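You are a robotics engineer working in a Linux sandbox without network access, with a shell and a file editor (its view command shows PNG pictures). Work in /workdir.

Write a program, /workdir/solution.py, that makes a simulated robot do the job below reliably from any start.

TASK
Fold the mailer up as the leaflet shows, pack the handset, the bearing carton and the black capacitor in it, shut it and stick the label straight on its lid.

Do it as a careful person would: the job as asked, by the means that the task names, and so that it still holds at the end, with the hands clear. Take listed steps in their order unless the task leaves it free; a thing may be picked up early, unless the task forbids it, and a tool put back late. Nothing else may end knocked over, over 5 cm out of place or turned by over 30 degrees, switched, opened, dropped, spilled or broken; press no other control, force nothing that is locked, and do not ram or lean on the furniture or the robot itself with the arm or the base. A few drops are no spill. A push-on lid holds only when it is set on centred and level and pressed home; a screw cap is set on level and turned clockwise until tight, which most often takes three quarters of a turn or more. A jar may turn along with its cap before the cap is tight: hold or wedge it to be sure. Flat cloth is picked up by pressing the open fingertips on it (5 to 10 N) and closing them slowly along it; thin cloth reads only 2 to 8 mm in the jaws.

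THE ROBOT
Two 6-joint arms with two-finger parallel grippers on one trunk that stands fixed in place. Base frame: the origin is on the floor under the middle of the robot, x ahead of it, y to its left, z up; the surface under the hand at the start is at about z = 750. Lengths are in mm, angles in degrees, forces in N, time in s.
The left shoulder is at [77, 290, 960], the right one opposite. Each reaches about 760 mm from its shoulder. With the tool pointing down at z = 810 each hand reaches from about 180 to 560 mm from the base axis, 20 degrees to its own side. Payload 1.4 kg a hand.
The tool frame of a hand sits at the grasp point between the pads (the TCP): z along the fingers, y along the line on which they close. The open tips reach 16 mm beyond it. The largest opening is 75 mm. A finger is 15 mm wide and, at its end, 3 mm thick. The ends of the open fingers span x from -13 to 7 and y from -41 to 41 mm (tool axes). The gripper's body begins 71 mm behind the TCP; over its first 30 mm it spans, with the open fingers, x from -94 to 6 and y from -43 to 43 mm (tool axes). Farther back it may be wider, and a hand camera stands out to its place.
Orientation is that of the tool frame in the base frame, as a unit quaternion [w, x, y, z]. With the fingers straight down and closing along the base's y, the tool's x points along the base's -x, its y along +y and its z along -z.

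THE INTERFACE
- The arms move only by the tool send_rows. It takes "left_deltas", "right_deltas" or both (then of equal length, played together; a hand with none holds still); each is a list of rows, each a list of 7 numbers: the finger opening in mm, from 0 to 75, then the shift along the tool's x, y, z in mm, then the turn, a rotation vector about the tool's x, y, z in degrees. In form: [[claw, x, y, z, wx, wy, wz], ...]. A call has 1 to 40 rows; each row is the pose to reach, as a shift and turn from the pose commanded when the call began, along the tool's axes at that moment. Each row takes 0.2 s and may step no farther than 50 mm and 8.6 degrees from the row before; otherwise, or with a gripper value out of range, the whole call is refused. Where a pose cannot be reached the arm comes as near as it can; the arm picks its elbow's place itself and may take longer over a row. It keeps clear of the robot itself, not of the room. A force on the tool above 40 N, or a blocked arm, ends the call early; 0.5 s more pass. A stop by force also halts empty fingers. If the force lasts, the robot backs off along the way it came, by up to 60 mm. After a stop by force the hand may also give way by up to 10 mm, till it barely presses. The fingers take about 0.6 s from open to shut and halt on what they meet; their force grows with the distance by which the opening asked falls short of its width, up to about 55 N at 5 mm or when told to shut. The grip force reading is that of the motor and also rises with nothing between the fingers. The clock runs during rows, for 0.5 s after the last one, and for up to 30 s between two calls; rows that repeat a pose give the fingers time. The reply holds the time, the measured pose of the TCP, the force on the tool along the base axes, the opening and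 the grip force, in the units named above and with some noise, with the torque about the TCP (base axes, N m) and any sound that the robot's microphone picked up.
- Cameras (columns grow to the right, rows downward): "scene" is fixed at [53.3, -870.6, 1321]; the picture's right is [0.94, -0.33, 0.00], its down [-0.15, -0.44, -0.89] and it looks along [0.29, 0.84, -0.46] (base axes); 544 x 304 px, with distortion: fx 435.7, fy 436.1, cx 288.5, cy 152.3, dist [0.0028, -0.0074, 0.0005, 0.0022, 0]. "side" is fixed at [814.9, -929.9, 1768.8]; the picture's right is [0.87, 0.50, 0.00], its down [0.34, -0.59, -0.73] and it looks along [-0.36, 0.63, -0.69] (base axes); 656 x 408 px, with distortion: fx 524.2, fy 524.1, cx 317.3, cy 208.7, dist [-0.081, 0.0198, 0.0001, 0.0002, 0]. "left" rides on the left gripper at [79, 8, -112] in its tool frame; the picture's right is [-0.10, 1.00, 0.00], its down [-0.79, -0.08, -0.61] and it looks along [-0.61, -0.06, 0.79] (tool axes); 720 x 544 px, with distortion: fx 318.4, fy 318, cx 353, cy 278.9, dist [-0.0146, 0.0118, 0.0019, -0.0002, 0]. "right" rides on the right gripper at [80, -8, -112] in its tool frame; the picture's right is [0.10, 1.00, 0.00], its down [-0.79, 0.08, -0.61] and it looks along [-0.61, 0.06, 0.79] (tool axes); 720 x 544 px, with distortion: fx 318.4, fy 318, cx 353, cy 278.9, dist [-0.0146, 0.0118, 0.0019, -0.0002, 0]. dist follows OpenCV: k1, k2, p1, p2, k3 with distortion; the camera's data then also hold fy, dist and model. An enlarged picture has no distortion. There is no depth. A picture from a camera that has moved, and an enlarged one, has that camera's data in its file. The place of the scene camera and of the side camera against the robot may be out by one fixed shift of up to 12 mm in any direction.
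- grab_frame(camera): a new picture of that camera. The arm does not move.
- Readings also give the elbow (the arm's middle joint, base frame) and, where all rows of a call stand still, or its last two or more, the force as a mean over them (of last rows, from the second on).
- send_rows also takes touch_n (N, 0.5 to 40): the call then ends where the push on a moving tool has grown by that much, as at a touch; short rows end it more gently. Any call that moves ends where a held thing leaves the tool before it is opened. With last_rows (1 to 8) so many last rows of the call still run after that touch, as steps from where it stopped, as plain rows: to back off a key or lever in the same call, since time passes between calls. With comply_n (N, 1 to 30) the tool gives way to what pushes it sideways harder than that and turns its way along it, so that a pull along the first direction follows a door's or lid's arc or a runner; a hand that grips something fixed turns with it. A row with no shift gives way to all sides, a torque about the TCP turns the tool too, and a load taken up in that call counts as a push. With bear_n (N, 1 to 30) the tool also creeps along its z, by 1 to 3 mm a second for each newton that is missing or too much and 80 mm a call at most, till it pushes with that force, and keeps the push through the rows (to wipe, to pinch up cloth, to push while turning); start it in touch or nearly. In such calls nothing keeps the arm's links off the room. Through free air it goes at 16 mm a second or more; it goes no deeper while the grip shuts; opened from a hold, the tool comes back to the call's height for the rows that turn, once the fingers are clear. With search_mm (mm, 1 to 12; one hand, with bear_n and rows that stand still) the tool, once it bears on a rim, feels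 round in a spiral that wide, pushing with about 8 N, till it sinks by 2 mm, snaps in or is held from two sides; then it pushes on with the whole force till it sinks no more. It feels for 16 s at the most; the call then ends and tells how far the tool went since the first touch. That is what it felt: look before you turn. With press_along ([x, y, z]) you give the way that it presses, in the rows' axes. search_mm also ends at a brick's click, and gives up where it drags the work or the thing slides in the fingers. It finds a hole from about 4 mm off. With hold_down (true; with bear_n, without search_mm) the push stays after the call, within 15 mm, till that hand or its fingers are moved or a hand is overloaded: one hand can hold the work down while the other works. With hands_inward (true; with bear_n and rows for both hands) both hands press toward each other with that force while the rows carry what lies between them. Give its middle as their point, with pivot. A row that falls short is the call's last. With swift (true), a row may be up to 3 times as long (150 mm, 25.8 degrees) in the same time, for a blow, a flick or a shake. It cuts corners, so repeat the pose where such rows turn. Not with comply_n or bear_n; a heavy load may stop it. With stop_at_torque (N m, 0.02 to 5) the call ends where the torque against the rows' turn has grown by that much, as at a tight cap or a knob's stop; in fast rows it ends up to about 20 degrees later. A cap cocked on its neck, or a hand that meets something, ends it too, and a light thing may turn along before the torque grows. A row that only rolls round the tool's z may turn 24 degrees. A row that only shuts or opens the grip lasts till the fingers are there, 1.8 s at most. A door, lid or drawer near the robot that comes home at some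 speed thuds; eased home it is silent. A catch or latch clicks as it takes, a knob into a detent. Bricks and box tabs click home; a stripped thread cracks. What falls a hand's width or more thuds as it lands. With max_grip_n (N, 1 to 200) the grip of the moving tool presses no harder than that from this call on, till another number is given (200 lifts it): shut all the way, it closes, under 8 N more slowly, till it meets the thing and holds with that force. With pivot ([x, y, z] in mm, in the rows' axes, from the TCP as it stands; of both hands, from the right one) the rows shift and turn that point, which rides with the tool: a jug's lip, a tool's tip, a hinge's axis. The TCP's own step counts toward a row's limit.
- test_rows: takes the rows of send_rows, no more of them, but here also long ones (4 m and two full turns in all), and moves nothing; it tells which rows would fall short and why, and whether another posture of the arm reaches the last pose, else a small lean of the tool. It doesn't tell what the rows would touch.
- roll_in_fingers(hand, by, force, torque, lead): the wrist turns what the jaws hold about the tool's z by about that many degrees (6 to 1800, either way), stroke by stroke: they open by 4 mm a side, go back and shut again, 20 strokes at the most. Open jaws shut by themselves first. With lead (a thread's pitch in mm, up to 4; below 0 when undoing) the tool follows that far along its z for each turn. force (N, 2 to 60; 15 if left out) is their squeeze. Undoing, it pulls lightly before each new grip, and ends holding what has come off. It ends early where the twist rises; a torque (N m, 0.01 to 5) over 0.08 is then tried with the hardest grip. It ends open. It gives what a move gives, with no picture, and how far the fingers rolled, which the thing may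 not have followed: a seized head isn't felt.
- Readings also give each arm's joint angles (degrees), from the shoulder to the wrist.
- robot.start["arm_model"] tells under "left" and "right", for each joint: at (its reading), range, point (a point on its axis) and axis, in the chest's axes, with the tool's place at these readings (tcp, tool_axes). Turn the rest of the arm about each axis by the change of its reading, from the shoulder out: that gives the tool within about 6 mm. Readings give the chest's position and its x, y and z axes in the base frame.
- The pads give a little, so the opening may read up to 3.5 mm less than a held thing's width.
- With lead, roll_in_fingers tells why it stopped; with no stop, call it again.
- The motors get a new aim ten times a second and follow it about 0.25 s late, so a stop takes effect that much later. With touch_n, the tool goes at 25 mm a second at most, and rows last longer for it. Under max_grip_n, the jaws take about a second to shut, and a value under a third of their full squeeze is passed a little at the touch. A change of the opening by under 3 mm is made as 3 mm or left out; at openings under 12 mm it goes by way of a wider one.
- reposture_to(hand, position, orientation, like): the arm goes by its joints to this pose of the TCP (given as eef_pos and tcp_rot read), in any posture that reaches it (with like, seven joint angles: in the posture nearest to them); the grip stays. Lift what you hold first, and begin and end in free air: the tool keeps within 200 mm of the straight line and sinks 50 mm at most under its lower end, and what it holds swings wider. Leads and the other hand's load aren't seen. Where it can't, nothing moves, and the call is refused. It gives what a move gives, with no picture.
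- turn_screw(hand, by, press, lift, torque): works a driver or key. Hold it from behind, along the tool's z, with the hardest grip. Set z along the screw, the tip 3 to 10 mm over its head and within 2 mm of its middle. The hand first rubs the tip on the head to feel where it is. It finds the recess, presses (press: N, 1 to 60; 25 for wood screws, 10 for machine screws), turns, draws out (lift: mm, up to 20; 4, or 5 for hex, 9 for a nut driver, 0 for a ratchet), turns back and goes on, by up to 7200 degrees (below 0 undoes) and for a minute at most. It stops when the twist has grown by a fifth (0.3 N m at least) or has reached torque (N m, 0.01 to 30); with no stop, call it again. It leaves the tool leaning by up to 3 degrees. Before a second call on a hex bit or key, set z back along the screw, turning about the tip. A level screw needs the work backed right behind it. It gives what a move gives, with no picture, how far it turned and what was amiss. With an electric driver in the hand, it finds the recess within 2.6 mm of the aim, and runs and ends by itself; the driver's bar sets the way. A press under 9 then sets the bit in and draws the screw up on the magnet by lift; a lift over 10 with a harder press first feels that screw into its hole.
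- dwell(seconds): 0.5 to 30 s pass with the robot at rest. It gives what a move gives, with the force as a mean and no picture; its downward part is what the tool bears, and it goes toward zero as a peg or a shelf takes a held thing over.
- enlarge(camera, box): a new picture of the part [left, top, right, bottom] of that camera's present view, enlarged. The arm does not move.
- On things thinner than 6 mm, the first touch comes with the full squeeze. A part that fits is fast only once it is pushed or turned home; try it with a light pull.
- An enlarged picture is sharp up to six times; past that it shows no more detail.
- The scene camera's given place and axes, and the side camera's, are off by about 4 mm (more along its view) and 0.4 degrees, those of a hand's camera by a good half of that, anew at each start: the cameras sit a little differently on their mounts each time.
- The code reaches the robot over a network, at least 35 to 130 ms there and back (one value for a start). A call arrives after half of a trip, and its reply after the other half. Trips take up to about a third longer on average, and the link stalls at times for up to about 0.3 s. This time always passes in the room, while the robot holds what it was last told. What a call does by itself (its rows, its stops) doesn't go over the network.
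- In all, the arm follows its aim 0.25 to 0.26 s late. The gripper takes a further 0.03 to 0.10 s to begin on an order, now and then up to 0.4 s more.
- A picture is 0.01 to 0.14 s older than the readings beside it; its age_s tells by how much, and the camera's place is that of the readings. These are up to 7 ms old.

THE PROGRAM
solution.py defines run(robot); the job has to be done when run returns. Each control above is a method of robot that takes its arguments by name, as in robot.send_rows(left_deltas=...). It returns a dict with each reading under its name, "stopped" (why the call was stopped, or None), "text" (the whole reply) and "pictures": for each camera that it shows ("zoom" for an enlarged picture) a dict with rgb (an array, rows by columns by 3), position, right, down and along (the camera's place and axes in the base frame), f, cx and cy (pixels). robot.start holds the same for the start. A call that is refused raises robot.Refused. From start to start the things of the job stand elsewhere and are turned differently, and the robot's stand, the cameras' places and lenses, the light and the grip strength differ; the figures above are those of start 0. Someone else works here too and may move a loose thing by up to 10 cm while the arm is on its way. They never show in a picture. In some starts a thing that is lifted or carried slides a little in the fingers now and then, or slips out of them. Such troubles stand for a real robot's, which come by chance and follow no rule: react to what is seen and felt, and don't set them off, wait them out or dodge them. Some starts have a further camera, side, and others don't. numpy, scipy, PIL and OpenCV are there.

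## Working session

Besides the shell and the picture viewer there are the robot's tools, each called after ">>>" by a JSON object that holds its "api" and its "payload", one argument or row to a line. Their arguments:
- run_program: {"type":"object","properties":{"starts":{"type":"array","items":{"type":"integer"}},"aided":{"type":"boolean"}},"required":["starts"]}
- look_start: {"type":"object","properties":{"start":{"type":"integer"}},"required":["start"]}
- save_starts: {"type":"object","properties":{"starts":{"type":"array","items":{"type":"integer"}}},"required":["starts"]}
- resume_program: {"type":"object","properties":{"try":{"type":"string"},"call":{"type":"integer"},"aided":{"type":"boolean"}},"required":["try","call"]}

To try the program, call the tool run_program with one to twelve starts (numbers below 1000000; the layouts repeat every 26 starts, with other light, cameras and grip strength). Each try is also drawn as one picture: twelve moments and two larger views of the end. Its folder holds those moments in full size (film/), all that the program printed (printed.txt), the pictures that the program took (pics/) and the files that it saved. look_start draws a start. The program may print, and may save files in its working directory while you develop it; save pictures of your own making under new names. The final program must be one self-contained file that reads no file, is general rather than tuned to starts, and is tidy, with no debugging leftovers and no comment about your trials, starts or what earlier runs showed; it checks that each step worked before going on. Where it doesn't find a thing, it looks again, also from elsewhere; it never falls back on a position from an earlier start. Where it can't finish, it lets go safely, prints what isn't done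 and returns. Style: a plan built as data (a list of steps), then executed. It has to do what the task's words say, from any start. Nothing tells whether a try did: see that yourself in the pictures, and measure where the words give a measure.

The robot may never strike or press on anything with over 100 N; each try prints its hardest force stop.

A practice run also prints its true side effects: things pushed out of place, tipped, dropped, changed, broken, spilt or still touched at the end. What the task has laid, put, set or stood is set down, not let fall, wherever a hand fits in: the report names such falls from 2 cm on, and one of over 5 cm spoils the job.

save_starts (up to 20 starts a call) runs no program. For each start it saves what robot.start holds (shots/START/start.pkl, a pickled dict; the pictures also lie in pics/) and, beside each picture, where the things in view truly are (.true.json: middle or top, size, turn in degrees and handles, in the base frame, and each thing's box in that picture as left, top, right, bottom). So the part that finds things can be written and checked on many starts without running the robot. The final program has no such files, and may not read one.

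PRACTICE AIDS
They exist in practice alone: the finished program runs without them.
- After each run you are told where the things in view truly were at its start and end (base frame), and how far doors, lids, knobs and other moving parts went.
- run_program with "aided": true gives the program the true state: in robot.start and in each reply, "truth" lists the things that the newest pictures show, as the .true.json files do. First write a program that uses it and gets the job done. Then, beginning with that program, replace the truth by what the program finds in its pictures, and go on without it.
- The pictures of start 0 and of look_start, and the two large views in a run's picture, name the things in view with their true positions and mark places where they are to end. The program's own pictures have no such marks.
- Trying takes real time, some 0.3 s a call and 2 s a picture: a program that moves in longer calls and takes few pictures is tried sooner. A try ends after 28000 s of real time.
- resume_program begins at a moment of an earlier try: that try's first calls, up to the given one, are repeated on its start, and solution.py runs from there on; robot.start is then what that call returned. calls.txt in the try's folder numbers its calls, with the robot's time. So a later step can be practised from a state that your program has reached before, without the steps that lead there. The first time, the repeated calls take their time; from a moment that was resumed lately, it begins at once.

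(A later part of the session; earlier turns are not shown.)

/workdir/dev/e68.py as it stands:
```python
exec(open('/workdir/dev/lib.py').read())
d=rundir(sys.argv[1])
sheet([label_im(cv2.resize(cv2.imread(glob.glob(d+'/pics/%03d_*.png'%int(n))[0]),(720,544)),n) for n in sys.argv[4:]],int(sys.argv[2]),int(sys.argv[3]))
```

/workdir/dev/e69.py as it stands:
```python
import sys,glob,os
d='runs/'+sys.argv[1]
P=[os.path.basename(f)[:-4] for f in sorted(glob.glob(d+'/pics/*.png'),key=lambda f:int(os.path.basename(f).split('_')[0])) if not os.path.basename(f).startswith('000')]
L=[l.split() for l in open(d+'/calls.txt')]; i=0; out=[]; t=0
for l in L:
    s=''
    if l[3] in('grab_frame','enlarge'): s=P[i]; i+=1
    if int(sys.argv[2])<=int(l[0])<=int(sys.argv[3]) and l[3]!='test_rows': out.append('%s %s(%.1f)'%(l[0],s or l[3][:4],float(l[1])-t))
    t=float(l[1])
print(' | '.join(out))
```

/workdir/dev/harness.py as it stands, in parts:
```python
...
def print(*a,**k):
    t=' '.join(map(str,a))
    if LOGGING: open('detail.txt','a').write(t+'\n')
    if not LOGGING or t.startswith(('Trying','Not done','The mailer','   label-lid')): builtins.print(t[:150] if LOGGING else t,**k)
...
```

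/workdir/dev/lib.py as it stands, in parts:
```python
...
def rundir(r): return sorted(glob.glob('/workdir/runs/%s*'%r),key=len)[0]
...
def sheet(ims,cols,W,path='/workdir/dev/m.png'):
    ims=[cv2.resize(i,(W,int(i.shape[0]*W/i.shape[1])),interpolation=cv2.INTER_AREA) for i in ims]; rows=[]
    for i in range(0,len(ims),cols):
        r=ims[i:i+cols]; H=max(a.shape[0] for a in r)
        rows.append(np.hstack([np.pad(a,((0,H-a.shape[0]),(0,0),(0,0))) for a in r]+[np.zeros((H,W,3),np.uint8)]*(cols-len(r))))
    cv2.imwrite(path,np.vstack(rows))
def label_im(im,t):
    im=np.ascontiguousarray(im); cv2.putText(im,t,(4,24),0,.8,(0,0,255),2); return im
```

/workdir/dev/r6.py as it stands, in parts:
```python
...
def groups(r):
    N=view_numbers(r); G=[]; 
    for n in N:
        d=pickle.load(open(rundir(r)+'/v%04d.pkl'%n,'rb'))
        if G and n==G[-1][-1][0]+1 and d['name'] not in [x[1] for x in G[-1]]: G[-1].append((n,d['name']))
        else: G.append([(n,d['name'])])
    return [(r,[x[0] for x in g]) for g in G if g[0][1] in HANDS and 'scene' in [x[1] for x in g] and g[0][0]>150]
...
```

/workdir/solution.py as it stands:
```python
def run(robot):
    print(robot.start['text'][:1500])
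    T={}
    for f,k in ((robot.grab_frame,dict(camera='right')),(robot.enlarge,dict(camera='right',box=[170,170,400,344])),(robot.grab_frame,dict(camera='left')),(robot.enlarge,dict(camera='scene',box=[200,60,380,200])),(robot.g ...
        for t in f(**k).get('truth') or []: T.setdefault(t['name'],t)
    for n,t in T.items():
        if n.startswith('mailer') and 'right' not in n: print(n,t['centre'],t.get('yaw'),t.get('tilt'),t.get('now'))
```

```bash
cd /workdir; cp solution.final solution.py; sync; cat > dev/e70.py <<'E'
import glob,re,sys
for f in sorted(glob.glob('runs/*/detail.txt')):
    if int(f[5:8])<int(sys.argv[1]): continue
    L=open(f).read().split('\n'); out=[]; step=''
    for l in L:
        if l.startswith('=='): step=l.split()[2]+(l.split()[3][0] if l.split()[3] in('left','right') else '')
        m=re.search(r' back (-?\d+)/(\S+)',l); b=m and '%s/%s'%m.groups()
        if ' over]' in l: out.append('over '+m[2]+' tilt'+(re.search(r'tilt (\d+)',l) or [0,'?'])[1])
        elif ' real ' in l and step in('raise_back_wall','raise_front_wall','fold_back_earl','square_back_walll'): out.append(step[:1]+step.split('_')[1][0]+' '+str(b))
        elif ' slid]' in l and step=='roll_sidel': t=re.search(r'LT \S+/(\S+)',l); out.append('slid b%s t%s'%(m[2],t and t[1]))
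        elif ' rolling]' in l and step=='roll_sidel': out.append('roll '+m[2])
        elif l.startswith('Trying') and 'left wall' in l: out.append('!!'+l[45:60])
    if out: print(f[5:17],' | '.join(out))
E
python3 dev/e70.py 86; sed -n 299,316p sol/80_fold.py
```

```text
094_start300 over ? tilt0 | rb 86/? | rf 86/? | sb 86/89 | fb 78/81 | sb 87/88 | roll ?
100_start300 roll ?
101_start300 roll ?
102_start300 over ? tilt0 | rb 86/? | rf 87/? | sb 88/88 | fb 79/79 | sb 89/89 | roll ? | slid b87 t88
102_start306 over ? tilt0 | rb 87/? | rf 87/? | sb 88/88 | fb 63/62 | sb 89/88 | roll ? | slid b87 t88
102_start309 over ? tilt0 | rb 88/? | rf 88/? | sb 87/88 | fb 77/78 | sb 89/89 | roll ? | slid b87 t88
102_start323 over ? tilt0 | rb 85/? | rf 85/? | fb 77/80 | sb 89/89 | roll ? | slid b87 t88
102_start366 over ? tilt0 | rb 87/? | rf 87/? | fb 77/78 | sb 88/89 | roll ? | slid b87 t88
102_start368 over ? tilt0 | rb 88/? | rf 88/? | sb 87/88 | fb 63/64 | sb 89/89 | roll ? | slid b87 t88
102_start374 over ? tilt0 | rb 85/? | rf 87/? | sb 88/88 | fb 79/80 | sb 89/89 | roll ? | slid b87 t88
102_start382 over ? tilt0 | rb 88/? | rf 88/? | fb 65/65 | sb 89/89 | roll ? | slid b87 t88
102_start383 over ? tilt0 | rb 87/? | rf 88/? | fb 75/76 | sb 88/89 | roll ? | slid b87 t88
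102_start386 over ? tilt0 | rb 85/? | rf 86/? | sb 86/87 | fb 78/78 | sb 87/88 | roll ? | slid b87 t88
106_start300 over ? tilt0 | rb 87/? | rf 87/? | fb 72/74 | sb 89/90 | roll ? | slid b87 t88
106_start309 over ? tilt0 | rb 87/? | rf 87/? | fb 73/74 | sb 89/89 | roll ? | slid b87 t89
106_start371 over ? tilt0 | rb 87/? | rf 87/? | sb 88/88 | fb 79/79 | sb 89/89 | roll ? | slid b87 t88
106_start373 over ? tilt0 | rb 87/? | rf 87/? | sb 88/88 | fb 63/63 | sb 89/88 | roll ? | slid b87 t88
106_start376 over ? tilt0 | rb 87/? | rf 87/? | fb 78/79 | sb 88/89 | roll ? | slid b87 t88
106_start379 over ? tilt0 | rb 88/? | rf 88/? | fb 63/64 | sb 89/89 | roll ? | slid b87 t88
106_start389 over ? tilt0 | rb 86/? | rf 87/? | sb 87/88 | fb 80/80 | sb 89/89 | roll ? | slid b87 t88
109_start386 over ? tilt0 | rb 87/? | rf 86/?
110_start390 over ? tilt0 | rb 86/? | rf 87/? | sb 88/88 | fb 76/76 | sb 89/88 | roll ? | slid b87 t89
110_start391 over ? tilt0 | rb 87/? | rf 88/? | fb 79/79 | sb 89/89 | roll ? | slid b87 t88
110_start392 over ? tilt0 | rb 86/? | rf 86/? | sb 87/87 | fb 80/80 | sb 88/88 | roll ? | slid b87 t88
110_start393 over ? tilt0 | rb 87/? | rf 87/? | fb 63/64 | sb 89/89 | roll ? | slid b87 t88
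110_start394 over ? tilt0 | rb 88/? | rf 88/? | fb 80/81 | sb 89/89 | roll ? | slid b84 t86 | slid b87 t88
110_start395 over ? tilt0 | rb 87/? | rf 88/? | fb 76/76 | sb 89/89 | roll ? | slid b87 t88
110_start396 over ? tilt0 | rb 87/? | rf 86/? | fb 78/79 | sb 88/88 | roll ? | slid b87 t88
110_start397 over ? tilt0 | rb 86/? | rf 86/? | sb 87/88 | fb 75/76 | sb 88/89 | roll ? | slid b87 t88
110_start398 over ? tilt0 | rb 88/? | rf 88/? | fb 79/79 | sb 90/90 | roll ? | slid b87 t89
110_start399 over ? tilt0 | rb 87/? | rf 88/? | fb 77/78 | sb 89/89 | roll ? | slid b86 t88
110_start400 over ? tilt0 | rb 85/? | rf 87/? | fb 79/81 | sb 89/89 | roll ? | slid b87 t88
110_start401 over ? tilt0 | rb 86/? | rf 86/? | sb 87/87 | fb 78/79 | sb 88/88 | roll ? | slid b87 t88
111_start399 fb 75/75
112_start397 fb 77/78
114_start403 over ? tilt0 | rb 87/? | rf 88/? | fb 66/67 | sb 89/89 | roll ? | slid b87 t88
114_start409 over ? tilt0 | rb 86/? | rf 87/? | fb 71/72 | sb 89/89 | roll ? | slid b87 t88
114_start410 over ? tilt0 | rb 86/? | rf 88/? | sb 87/88 | fb 64/65 | sb 88/88 | roll ? | slid b87 t88
114_start411 over ? tilt0 | rb 85/? | rf 86/? | sb 87/88 | fb 72/73 | sb 89/88 | roll ? | slid b87 t88
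114_start414 over ? tilt0 | rb 87/? | rf 88/? | fb 78/79 | sb 89/89 | roll ? | slid b87 t88
114_start415 over ? tilt0 | rb 88/? | rf 87/? | fb 78/79 | sb 90/89 | roll ? | slid b87 t88
114_start416 over ? tilt0 | rb 85/? | rf 86/? | fb 71/73 | sb 88/88 | roll ? | slid b87 t88
114_start417 over ? tilt0 | rb 87/? | rf 88/? | fb 63/63 | sb 89/89 | roll ? | slid b87 t88
def pin_under_lid(cell):
    states = stages(cell.mailer.folded({'back': 70}), 'back', PIN_LEAVES, 10)
    points = floor_points(cell, (5, -50), (0, -68), (-10, -60), (-20, -60))
    return pin_pose(cell, 'right', points, states, (35, 43, 51), (-0.5, -1, 1))


def swing_wing(cell):
    follow = holding(cell, 'left', 'left wing')
    reaches = lambda angle: joint_margin(cell.arms['left'].readings_for(follow(cell.mailer.folded({'back': angle})))) > 1
    states = stages(cell.mailer, 'back', next(filter(reaches, range(FIRST_BEND, 50, -2)), 50), 12)[1:]
    cell.glide('left', [follow(state) for state in states], [3.4 * state.poses['lid'][:3, 2] for state in states])
    cell.mailer = states[-1]


def bend_back_wall(cell):
    """Press the floor down and swing the wing up as far as this grip allows."""
    high, follow = cell.mailer, holding(cell, 'left', 'left wing')
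    front = high.point('floor', -56, 0)
```

```bash
cd /workdir; python3 dev/e69.py 115_start423 185 330; python3 dev/e68.py 115_start423 4 480 218 219 220 261 262 263 264 303 305 313 314 329
```

```text
186 send(1.9) | 188 send(3.6) | 190 send(1.9) | 191 218_right(0.1) | 192 219_zoom(0.1) | 193 220_zoom(0.1) | 196 send(4.8) | 198 send(0.8) | 200 send(1.2) | 202 send(2.1) | 204 send(1.4) | 206 send(2.2) | 208 send(1.6) | 210 send(1.8) | 212 send(2.3) | 214 send(3.4) | 216 send(3.2) | 218 send(1.8) | 220 send(3.0) | 221 dwel(4.6) | 223 send(3.7) | 225 send(1.6) | 227 send(1.4) | 229 send(3.2) | 230 261_left(0.0) | 231 262_right(0.2) | 232 263_zoom(0.1) | 233 264_zoom(0.1) | 236 send(3.2) | 237 268_left(0.1) | 238 269_zoom(0.1) | 239 270_zoom(0.1) | 241 send(0.9) | 243 send(0.8) | 245 send(3.2) | 248 send(5.4) | 250 send(1.8) | 252 send(1.5) | 254 send(1.2) | 256 send(1.1) | 258 send(1.6) | 260 send(0.9) | 262 send(1.0) | 264 send(1.0) | 265 dwel(4.6) | 267 send(2.8) | 269 send(1.8) | 270 303_left(0.1) | 271 304_right(0.1) | 272 305_zoom(0.1) | 273 306_zoom(0.1) | 275 send(2.4) | 277 send(1.6) | 278 312_left(0.1) | 279 313_right(0.1) | 280 314_zoom(0.1) | 281 315_zoom(0.1) | 283 send(2.0) | 284 318_right(0.1) | 285 319_zoom(0.1) | 286 320_zoom(0.1) | 288 send(1.6) | 290 send(3.2) | 292 send(1.8) | 293 327_left(0.1) | 294 328_right(0.1) | 295 329_zoom(0.1) | 296 330_zoom(0.1) | 299 send(2.2) | 301 send(1.6) | 303 send(1.0) | 305 send(1.0) | 307 send(1.0) | 309 send(1.0) | 311 send(1.2) | 313 send(1.2) | 315 send(1.0) | 317 send(1.2) | 319 send(0.8) | 321 send(0.8) | 322 dwel(4.6) | 324 send(3.0) | 326 send(1.6) | 327 363_left(0.1) | 328 364_right(0.1) | 329 365_zoom(0.1) | 330 366_zoom(0.1)
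```

View /workdir/dev/m.png

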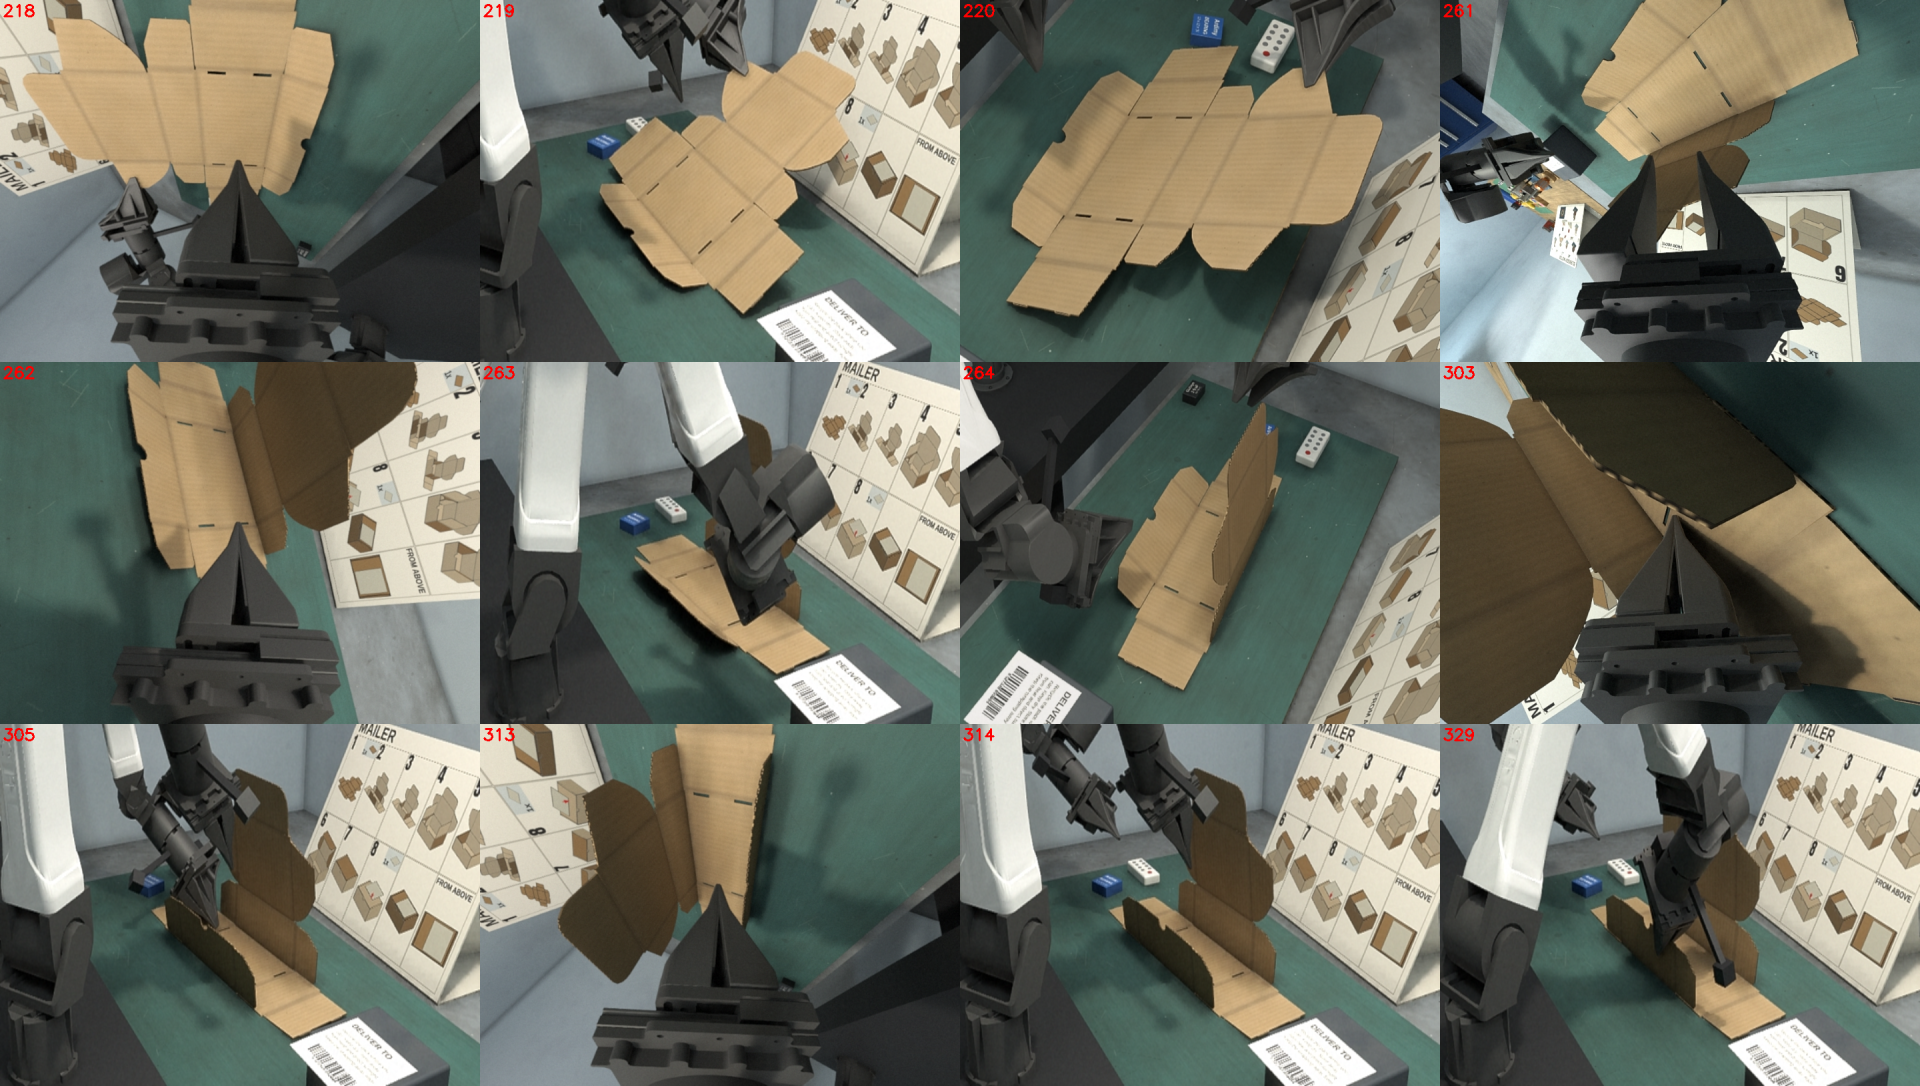

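```bash
cd /workdir; sed -n 1,200p sol/40_vision.py; cat runs/115_start423/pics/411_right.json
```

```text
# ---------------------------------------------------------------------------- pictures

BOARD_TINT = np.array([-0.29, 0.07])    # log(red / green), log(green / blue)
MAP_X, MAP_Y = (60, 900), (-620, 620)


def camera_pose(picture):
    axes = np.array([picture['right'], picture['down'], picture['along']]).T
    return pose(picture['position'], Rotation.from_matrix(axes).as_matrix())


class View:
    """A picture, its camera, and which pixels show card, board, white, blue and black."""

    def __init__(self, picture, camera=None, doubt=(1.0, 0.2)):
        self.camera = camera_pose(picture) if camera is None else camera
        self.doubt = doubt
        self.focal = np.array([picture['f'], picture.get('fy', picture['f'])])
        self.centre = np.array([picture['cx'], picture['cy']])
        self.lens = picture.get('dist', np.zeros(5))
        self.rgb = cv2.GaussianBlur(picture['rgb'].astype(np.float32), (0, 0), 0.7)
        self.rgb *= max(1, 170 / np.percentile(self.rgb[::4, ::4, 1], 97).clip(20, None))
        self.size = np.array(self.rgb.shape[1::-1])
        self.clear = np.ones(self.rgb.shape[:2], np.uint8)
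        logs = np.log(self.rgb + 4)
        tint = logs[..., :2] - logs[..., 1:]
        bright = self.rgb[..., 1]
        green = (tint[..., 1] - tint[..., 0] > 0.24) & (tint[..., 0] < -0.07) & (bright > 40)
        level = 108.0
        if green.mean() > 0.02:
            tint -= np.median(tint[green], axis=0) - BOARD_TINT
            level = np.median(bright[green])
        a, b = tint[..., 0], tint[..., 1]
        self.card = (a + b > 0.22) & (a > 0) & (bright > 0.22 * level)
        self.board = (a < -0.15) & (abs(b - BOARD_TINT[1]) < 0.2) & (bright > 0.16 * level)
        self.white = (abs(a) < 0.13) & (abs(a + b) < 0.2) & (bright > 1.35 * level)
        self.blue = b < -0.2
        self.thing = ~self.board & ~self.card
        self.dark = (bright < np.where(self.thing, 1.3, 0.35) * level) & ~self.blue

    def project(self, points):
        """Pixels of points in the base frame; far off the picture for what is out of sight."""
        local = apply(inv(self.camera), points)
        x, y = (local[..., :2] / np.maximum(local[..., 2:], 5)).clip(-2, 2).T
        k1, k2, p1, p2 = self.lens[:4]
        r2 = x * x + y * y
        radial = 1 + k1 * r2 + k2 * r2 * r2
        bent = np.array([x * radial + 2 * p1 * x * y + p2 * (r2 + 2 * x * x),
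                         y * radial + p1 * (r2 + 2 * y * y) + 2 * p2 * x * y]).T
        return bent * self.focal + self.centre

    def sample(self, image, pixels):
        return map_coordinates(image, [pixels[..., 1], pixels[..., 0]], order=1, output=np.float32)

    def sees(self, points):
        return self.sample(self.clear, self.project(points)) > 0.99

    def hide(self, solids):
        """Leave out what these convex solids cover."""
        for solid in solids:
            if apply(inv(self.camera), solid)[:, 2].min() > 12:
                hull = cv2.convexHull(self.project(solid).round().astype(np.int32))
                cv2.fillConvexPoly(self.clear, hull, 0)
                cv2.polylines(self.clear, [hull], True, 0, 5)

    def within(self, outline):
        """The part of this view that lies inside a polygon."""
        part = copy(self)
        points = np.vstack([spaced(a, b, 20) for a, b in zip(outline, np.roll(outline, -1, 0))])
        part.clear = self.clear & cv2.fillPoly(np.zeros_like(self.clear), [self.project(points).round().astype(np.int32)], 1)
        return part

    def plan(self, image, z, step):
        """An image laid onto a level plane; rows run along x and columns along y."""
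        xs, ys = np.arange(*MAP_X, step), np.arange(*MAP_Y, step)
        grid = np.stack([*np.meshgrid(xs, ys, indexing='ij'), np.full((len(xs), len(ys)), z)], -1)
        pixels = self.project(grid.reshape(-1, 3)).reshape(len(xs), len(ys), 2).astype(np.float32)
        return cv2.remap(image.astype(np.float32) * self.clear, pixels, None, cv2.INTER_LINEAR)


def match_outlines(evidence, step, outlines, yaws, rim):
    """Where on a plan the outlines cover most evidence, with least on a rim around them: score, x, y and yaw."""
    half = int((max(np.linalg.norm(outline, axis=1).max() for outline in outlines) + rim) / step) + 2
    matches = []
    for yaw in yaws:
        shape = np.zeros((2 * half + 1, 2 * half + 1), np.uint8)
        for outline in outlines:
            cells = (outline @ rz(yaw).T)[:, 1::-1] / step + half
            cv2.fillPoly(shape, [cells.round().astype(np.int32)], 1)
        template = 2.0 * shape - cv2.dilate(shape, np.ones((2 * (rim // step) + 1,) * 2))
        scores = cv2.filter2D(evidence, -1, template.astype(np.float32), borderType=cv2.BORDER_CONSTANT) / shape.sum()
        i, j = np.unravel_index(scores.argmax(), scores.shape)
        matches.append((scores[i, j], MAP_X[0] + i * step, MAP_Y[0] + j * step, yaw))
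    return max(matches)


def find_blank(views, yaws, step=5):
    """The rough place of the flat blank, from matching its shape to what looks like card."""
    evidence = sum(v.plan(v.card * 1.0 - v.board, BOARD_Z, step) for v in views).clip(-1, 1)
    score, *place = match_outlines(evidence, step, OUTLINES.values(), yaws, 20)
    return lying(*place) if score > 0.2 else None


def expected_edges(view, mailer):
    """The mailer's edges that a view should show: points, pixels, outward normals, panel, card behind."""
    eye = view.camera[:3, 3]
    points, beyond, panels = [], [], []
    for k, (name, T) in enumerate(mailer.poses.items()):
        local, outward = panel_edges(name)
        facing = unit(apply(inv(T), eye) - local.mean(0))[2]
        if abs(facing) > 0.1:
            local = local + UP * np.sign(facing) * CARD / 2
            points.append(apply(T, local))
            beyond.append(apply(T, local + 3.5 * outward))
            panels.append(np.full(len(local), k))
    points, beyond, panels = np.vstack(points), np.vstack(beyond), np.concatenate(panels)
    keep = view.sees(points)
    points, beyond, panels = points[keep], beyond[keep], panels[keep]
    index = np.arange(len(points))
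    faces = np.array([T[:3, 2] for T in mailer.poses.values()])
    shares = mailer.hits(eye, points)
    shares[panels, index] = np.inf
    behind = mailer.hits(eye, beyond)
    backed = np.isfinite(behind.min(0))
    alike = abs((faces[behind.argmin(0)] * faces[panels]).sum(1)) > 0.9
    keep = (shares.min(0) > 0.992) & ~(backed & alike)
    pixels = view.project(points)
    along = view.project(points + np.cross(beyond - points, faces[panels]) / 3.5) - pixels
    normals = along[:, ::-1] * (1, -1) / (np.linalg.norm(along, axis=1)[:, None] + 1e-9)
    normals *= np.sign(((view.project(beyond) - pixels) * normals).sum(1))[:, None]
    return [part[keep] for part in (points, pixels, normals, panels, backed)]


def edge_strengths(view, pixels, normals, backed, offsets):
    """How much each spot along each normal looks like the edge of a panel."""
    spots = pixels[:, None] + offsets[None, :, None] * normals[:, None]
    ahead = normals[:, None] * 0.75
    jump = [view.sample(view.rgb[..., c], spots + ahead) - view.sample(view.rgb[..., c], spots - ahead) for c in range(3)]
    inner = view.sample(view.card, spots - 4 * ahead) > 0.5
    outer = view.sample(view.card, spots + 4 * ahead) > 0.5
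    clear = view.sample(view.clear, spots + 4 * ahead) > 0.99
    return np.linalg.norm(jump, axis=0) * (inner & clear & (outer == backed[:, None]))


def fit_mailer(views, mailer, floor_doubt, angle_doubt, radii=(12, 8, 5, 3, 3)):
    """Fit the mailer and the cameras to the edges in the views.

    floor_doubt is (shift x, y, z, turn x, y, z); angle_doubt names the creases that may have moved.
    Returns the mailer and the share of its edges that were found.
    """
    names = list(angle_doubt)
    doubt = np.r_[floor_doubt, [angle_doubt[n] for n in names], np.repeat([v.doubt for v in views], 3, axis=1).ravel()]
    moves = np.array([[n in lineage(panel) for n in names] for panel in PANELS], float)
    total = np.zeros(len(doubt))
    for radius in radii:
        rows, misses, weights = [], [], []
        for k, view in enumerate(views):
            points, pixels, normals, panels, backed = expected_edges(view, mailer)
            offsets = np.arange(-radius, radius + 0.1, 0.5)
            strength = edge_strengths(view, pixels, normals, backed, offsets)
            peak = (np.minimum(strength, 40 + 0.2 * strength) * (1 - 0.4 * (offsets / radius) ** 2)).argmax(1)
            peak = peak.clip(1, len(offsets) - 2)
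            before, top, after = (strength[np.arange(len(peak)), peak + d] for d in (-1, 0, 1))
            misses.append(offsets[peak] + (0.25 * (before - after) / np.minimum(before - 2 * top + after, -1e-3)).clip(-0.5, 0.5))
            weights.append((top > 9) * np.where(backed, 0.5, 1.0))
            pull = np.array([((view.project(points + d) - pixels) * normals).sum(1) for d in np.eye(3)]).T
            twist = lambda centre: np.radians(np.cross(points - centre, pull))
            row = np.zeros((len(points), len(doubt)))
            row[:, :6] = np.c_[pull, twist(mailer.floor[:3, 3])]
            for i, name in enumerate(names):
                centre, axis = mailer.hinge(name)
                row[:, 6 + i] = twist(centre) @ axis * moves[panels, i]
            first = 6 + len(names) + 6 * k
            row[:, first:first + 6] = -np.c_[pull, twist(view.camera[:3, 3])]
            rows.append(row)
        rows, misses, weights = np.vstack(rows), np.concatenate(misses), np.concatenate(weights)
        step = np.zeros(len(doubt))
        for scale in np.geomspace(radius, radius / 5, 6):
            weighted = rows.T * weights / (1 + ((rows @ step - misses) / scale) ** 2) / max(1, radius / 4) ** 2
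            certainty = weighted @ rows + np.diag(doubt ** -2.0)
            step = np.linalg.solve(certainty, weighted @ misses - total / doubt ** 2)
        total += step
        mailer = mailer.moved(pose(step[:3]) @ about(mailer.floor[:3, 3], turn(step[3:6])))
        mailer = mailer.folded({n: mailer.angles[n] + d for n, d in zip(names, step[6:])})
        for view, d in zip(views, step[6 + len(names):].reshape(-1, 6)):
            view.camera = pose(d[:3]) @ about(view.camera[:3, 3], turn(d[3:])) @ view.camera
    found = (weights > 0) & (abs(rows @ step - misses) < 1.5)
    return mailer, found.sum() / max(len(found), 100)


def silhouette_score(view, mailer, step=4):
    """Pixels of card less pixels of other things that the mailer would cover."""
    cover = np.zeros(view.clear[::step, ::step].shape, np.uint8)
    pixels = view.project(np.vstack([apply(T, OUTLINES[name]) for name, T in mailer.poses.items()]))
    ends = np.cumsum([len(outline) for outline in OUTLINES.values()])
    for polygon in np.split((pixels * 8 / step).astype(np.int32), ends[:-1]):
        cv2.fillPoly(cover, [polygon], 1, shift=3)
    card, clear = view.card[::step, ::step], view.clear[::step, ::step]
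    return np.sum((2.0 * card - 1)[(cover & clear) > 0])

{"position": [403.1, -209.1, 832.2], "right": [-0.9763, -0.1468, -0.1589], "down": [-0.1753, 0.1066, 0.9787], "along": [-0.1268, 0.9834, -0.1299], "f": 318.4, "cx": 353.0, "cy": 278.9, "fy": 318.0, "dist": [-0.0146, 0.0118, 0.0019, -0.0002, 0], "model": "radial", "age_s": 0.105}
```

```bash
cd /workdir; sed -n 200,240p sol/40_vision.py; cat > dev/e71.py <<'E'
exec(open('/workdir/dev/lib.py').read())
d=rundir(sys.argv[1])
sheet([label_im(cv2.resize(np.clip(cv2.imread(glob.glob(d+'/pics/%03d_*.png'%int(n))[0])[170:350,200:440]*1.6,0,255).astype(np.uint8)[::-1,::-1],(720,540),interpolation=cv2.INTER_CUBIC),n) for n in sys.argv[2:]],4,480)
E
python3 dev/e71.py 115_start423 395 411 424 434 547 562 666 768 830 845
```

```text
def track_mailer(views, mailer, floor_doubt, angle_doubt):
    """Fit the mailer roughly by its silhouette and then finely by its edges."""
    names = list(angle_doubt)
    doubt = np.r_[floor_doubt, [angle_doubt[n] for n in names]]
    loose = np.flatnonzero(doubt > 1)
    pixel_areas = [(np.linalg.norm(view.camera[:3, 3] - mailer.floor[:3, 3]) / view.focal[0]) ** 2 for view in views]

    def changed(values):
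        step = np.zeros(len(doubt))
        step[loose] = values
        moved = mailer.moved(pose(step[:3]) @ about(mailer.floor[:3, 3], turn(step[3:6])))
        return moved.folded({n: mailer.angles[n] + d for n, d in zip(names, step[6:])})

    def score(values):
        guess = changed(values)
        return np.dot(pixel_areas, [silhouette_score(view, guess) for view in views]) - 5 * np.sum((values / doubt[loose]) ** 2)

    start = np.zeros(len(loose))
    for k in np.flatnonzero((loose >= 6) & (doubt[loose] >= 10)):
        start = max((start + share * doubt[loose[k]] * np.eye(len(loose))[k] for share in np.arange(-5, 2.1, 0.5)), key=score)
    rough = changed(climb(score, start, doubt[loose], 3)[0])
    return fit_mailer(views, rough, floor_doubt, angle_doubt)


def fingertip_shift(views, arm):
    """How far the camera sits from its nominal mount, by where it shows the open fingertips."""
    view = views[0]
    brightest = np.max([v.rgb[..., 1] for v in views], axis=0)
    tips = np.array([(5, -arm.width / 2 - 1.9, 16), (5, arm.width / 2 + 1.9, 16)])
    expect = lambda shift: view.project(apply(view.camera @ inv(pose(shift) @ arm.mount), tips))
    seen = []
    for u, v in expect(np.zeros(3)).round().astype(int):
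        window = brightest[v - 25:v + 25, u - 25:u + 25]
        ground = np.median(window[:8])
        dark = ((ground - window) / (ground - 40)).clip(0, 1)
        dark[dark < 0.25] = 0
        widths = dark.sum(1)
        row = np.argmax(widths > 2.5)
        if ground < 130 or row == 0:
```

View /workdir/dev/m.png

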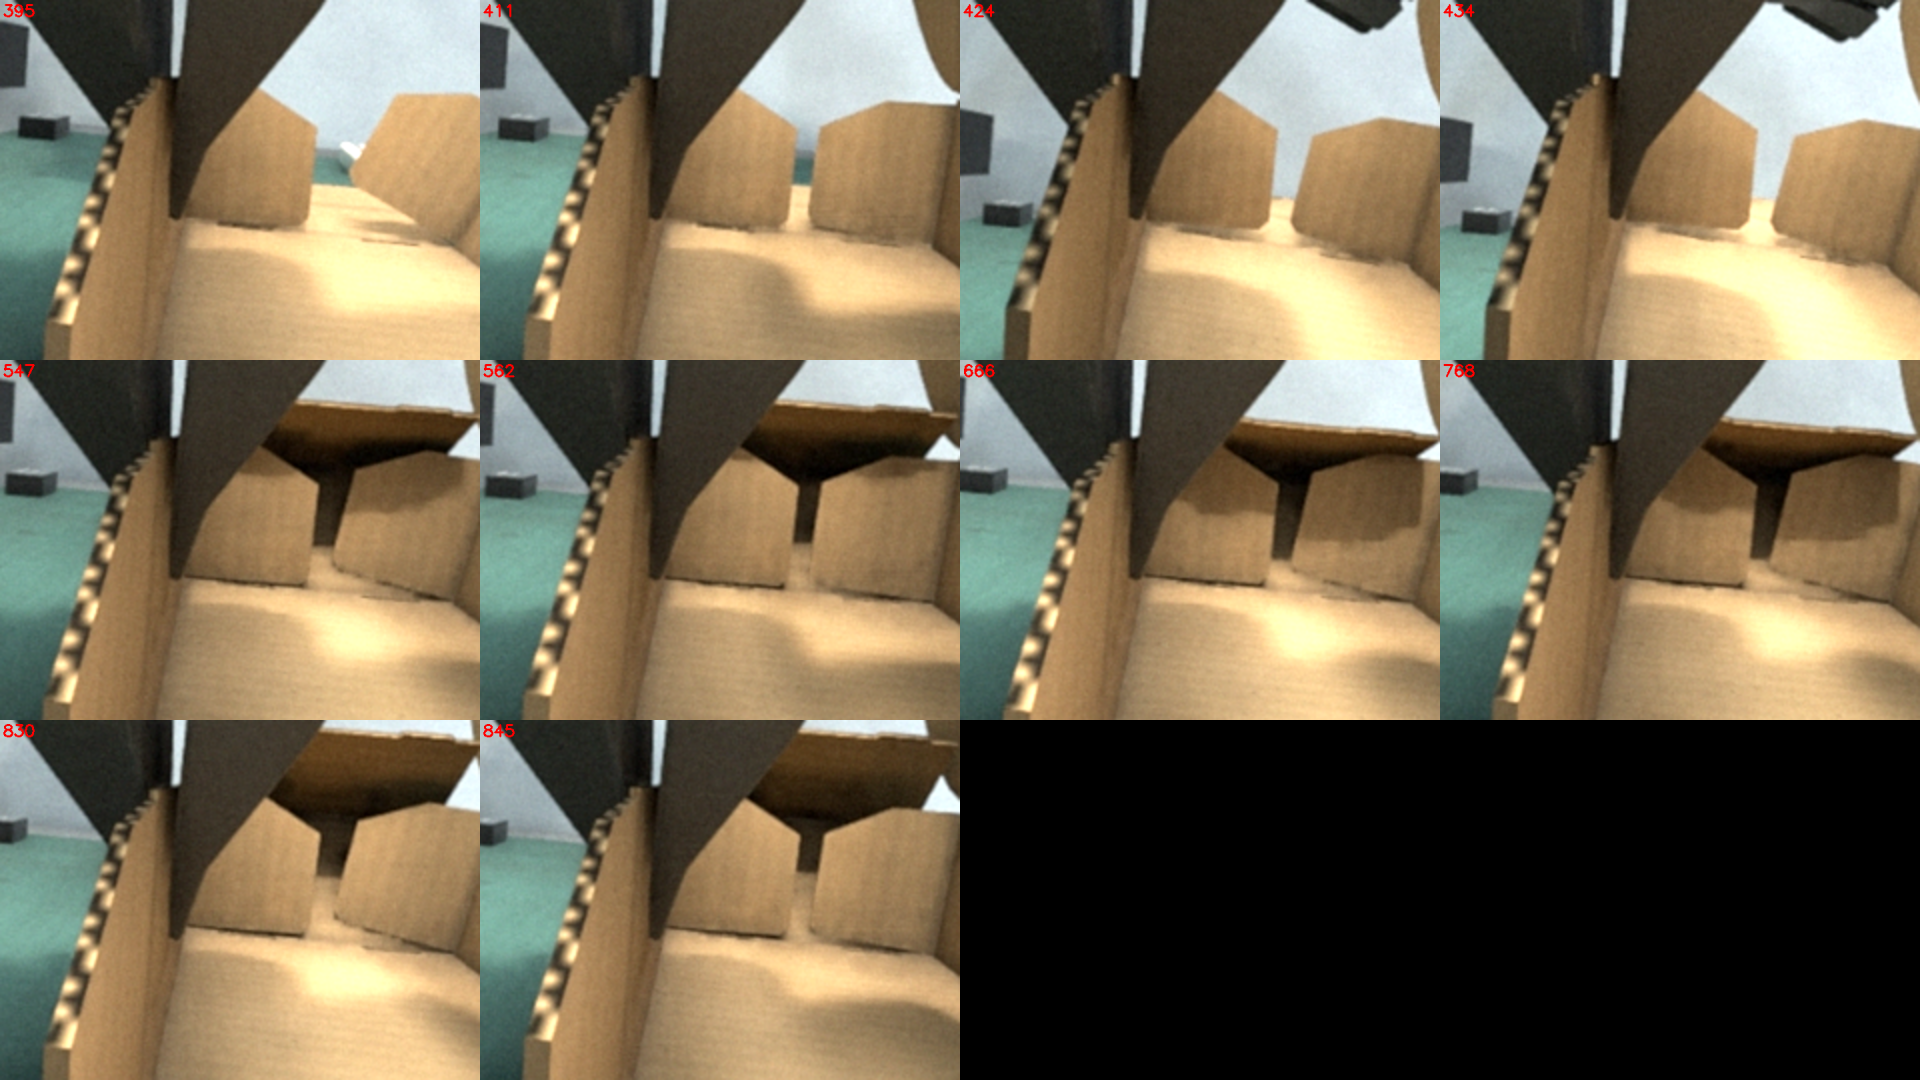

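```bash
cd /workdir; ls runs/117_start423/pics runs/117_start423/film; python3 - <<'E'
exec(open('/workdir/dev/lib.py').read())
fs=sorted(glob.glob('runs/117_start423/pics/*.png'))[-5:]
sheet([label_im(cv2.resize(cv2.imread(f),(720,500)),f[-14:]) for f in fs],3,640)
E
```

```text
runs/117_start423/film:
00_0s.png
01_27s.png
02_46s.png
03_71s.png
04_92s.png
05_121s.png
06_145s.png
07_185s.png
08_239s.png
09_297s.png
10_351s.png
11_425s.png

runs/117_start423/pics:
471_right.json
471_right.png
472_zoom.json
472_zoom.png
473_left.json
473_left.png
474_zoom.json
474_zoom.png
475_side.json
475_side.png
```

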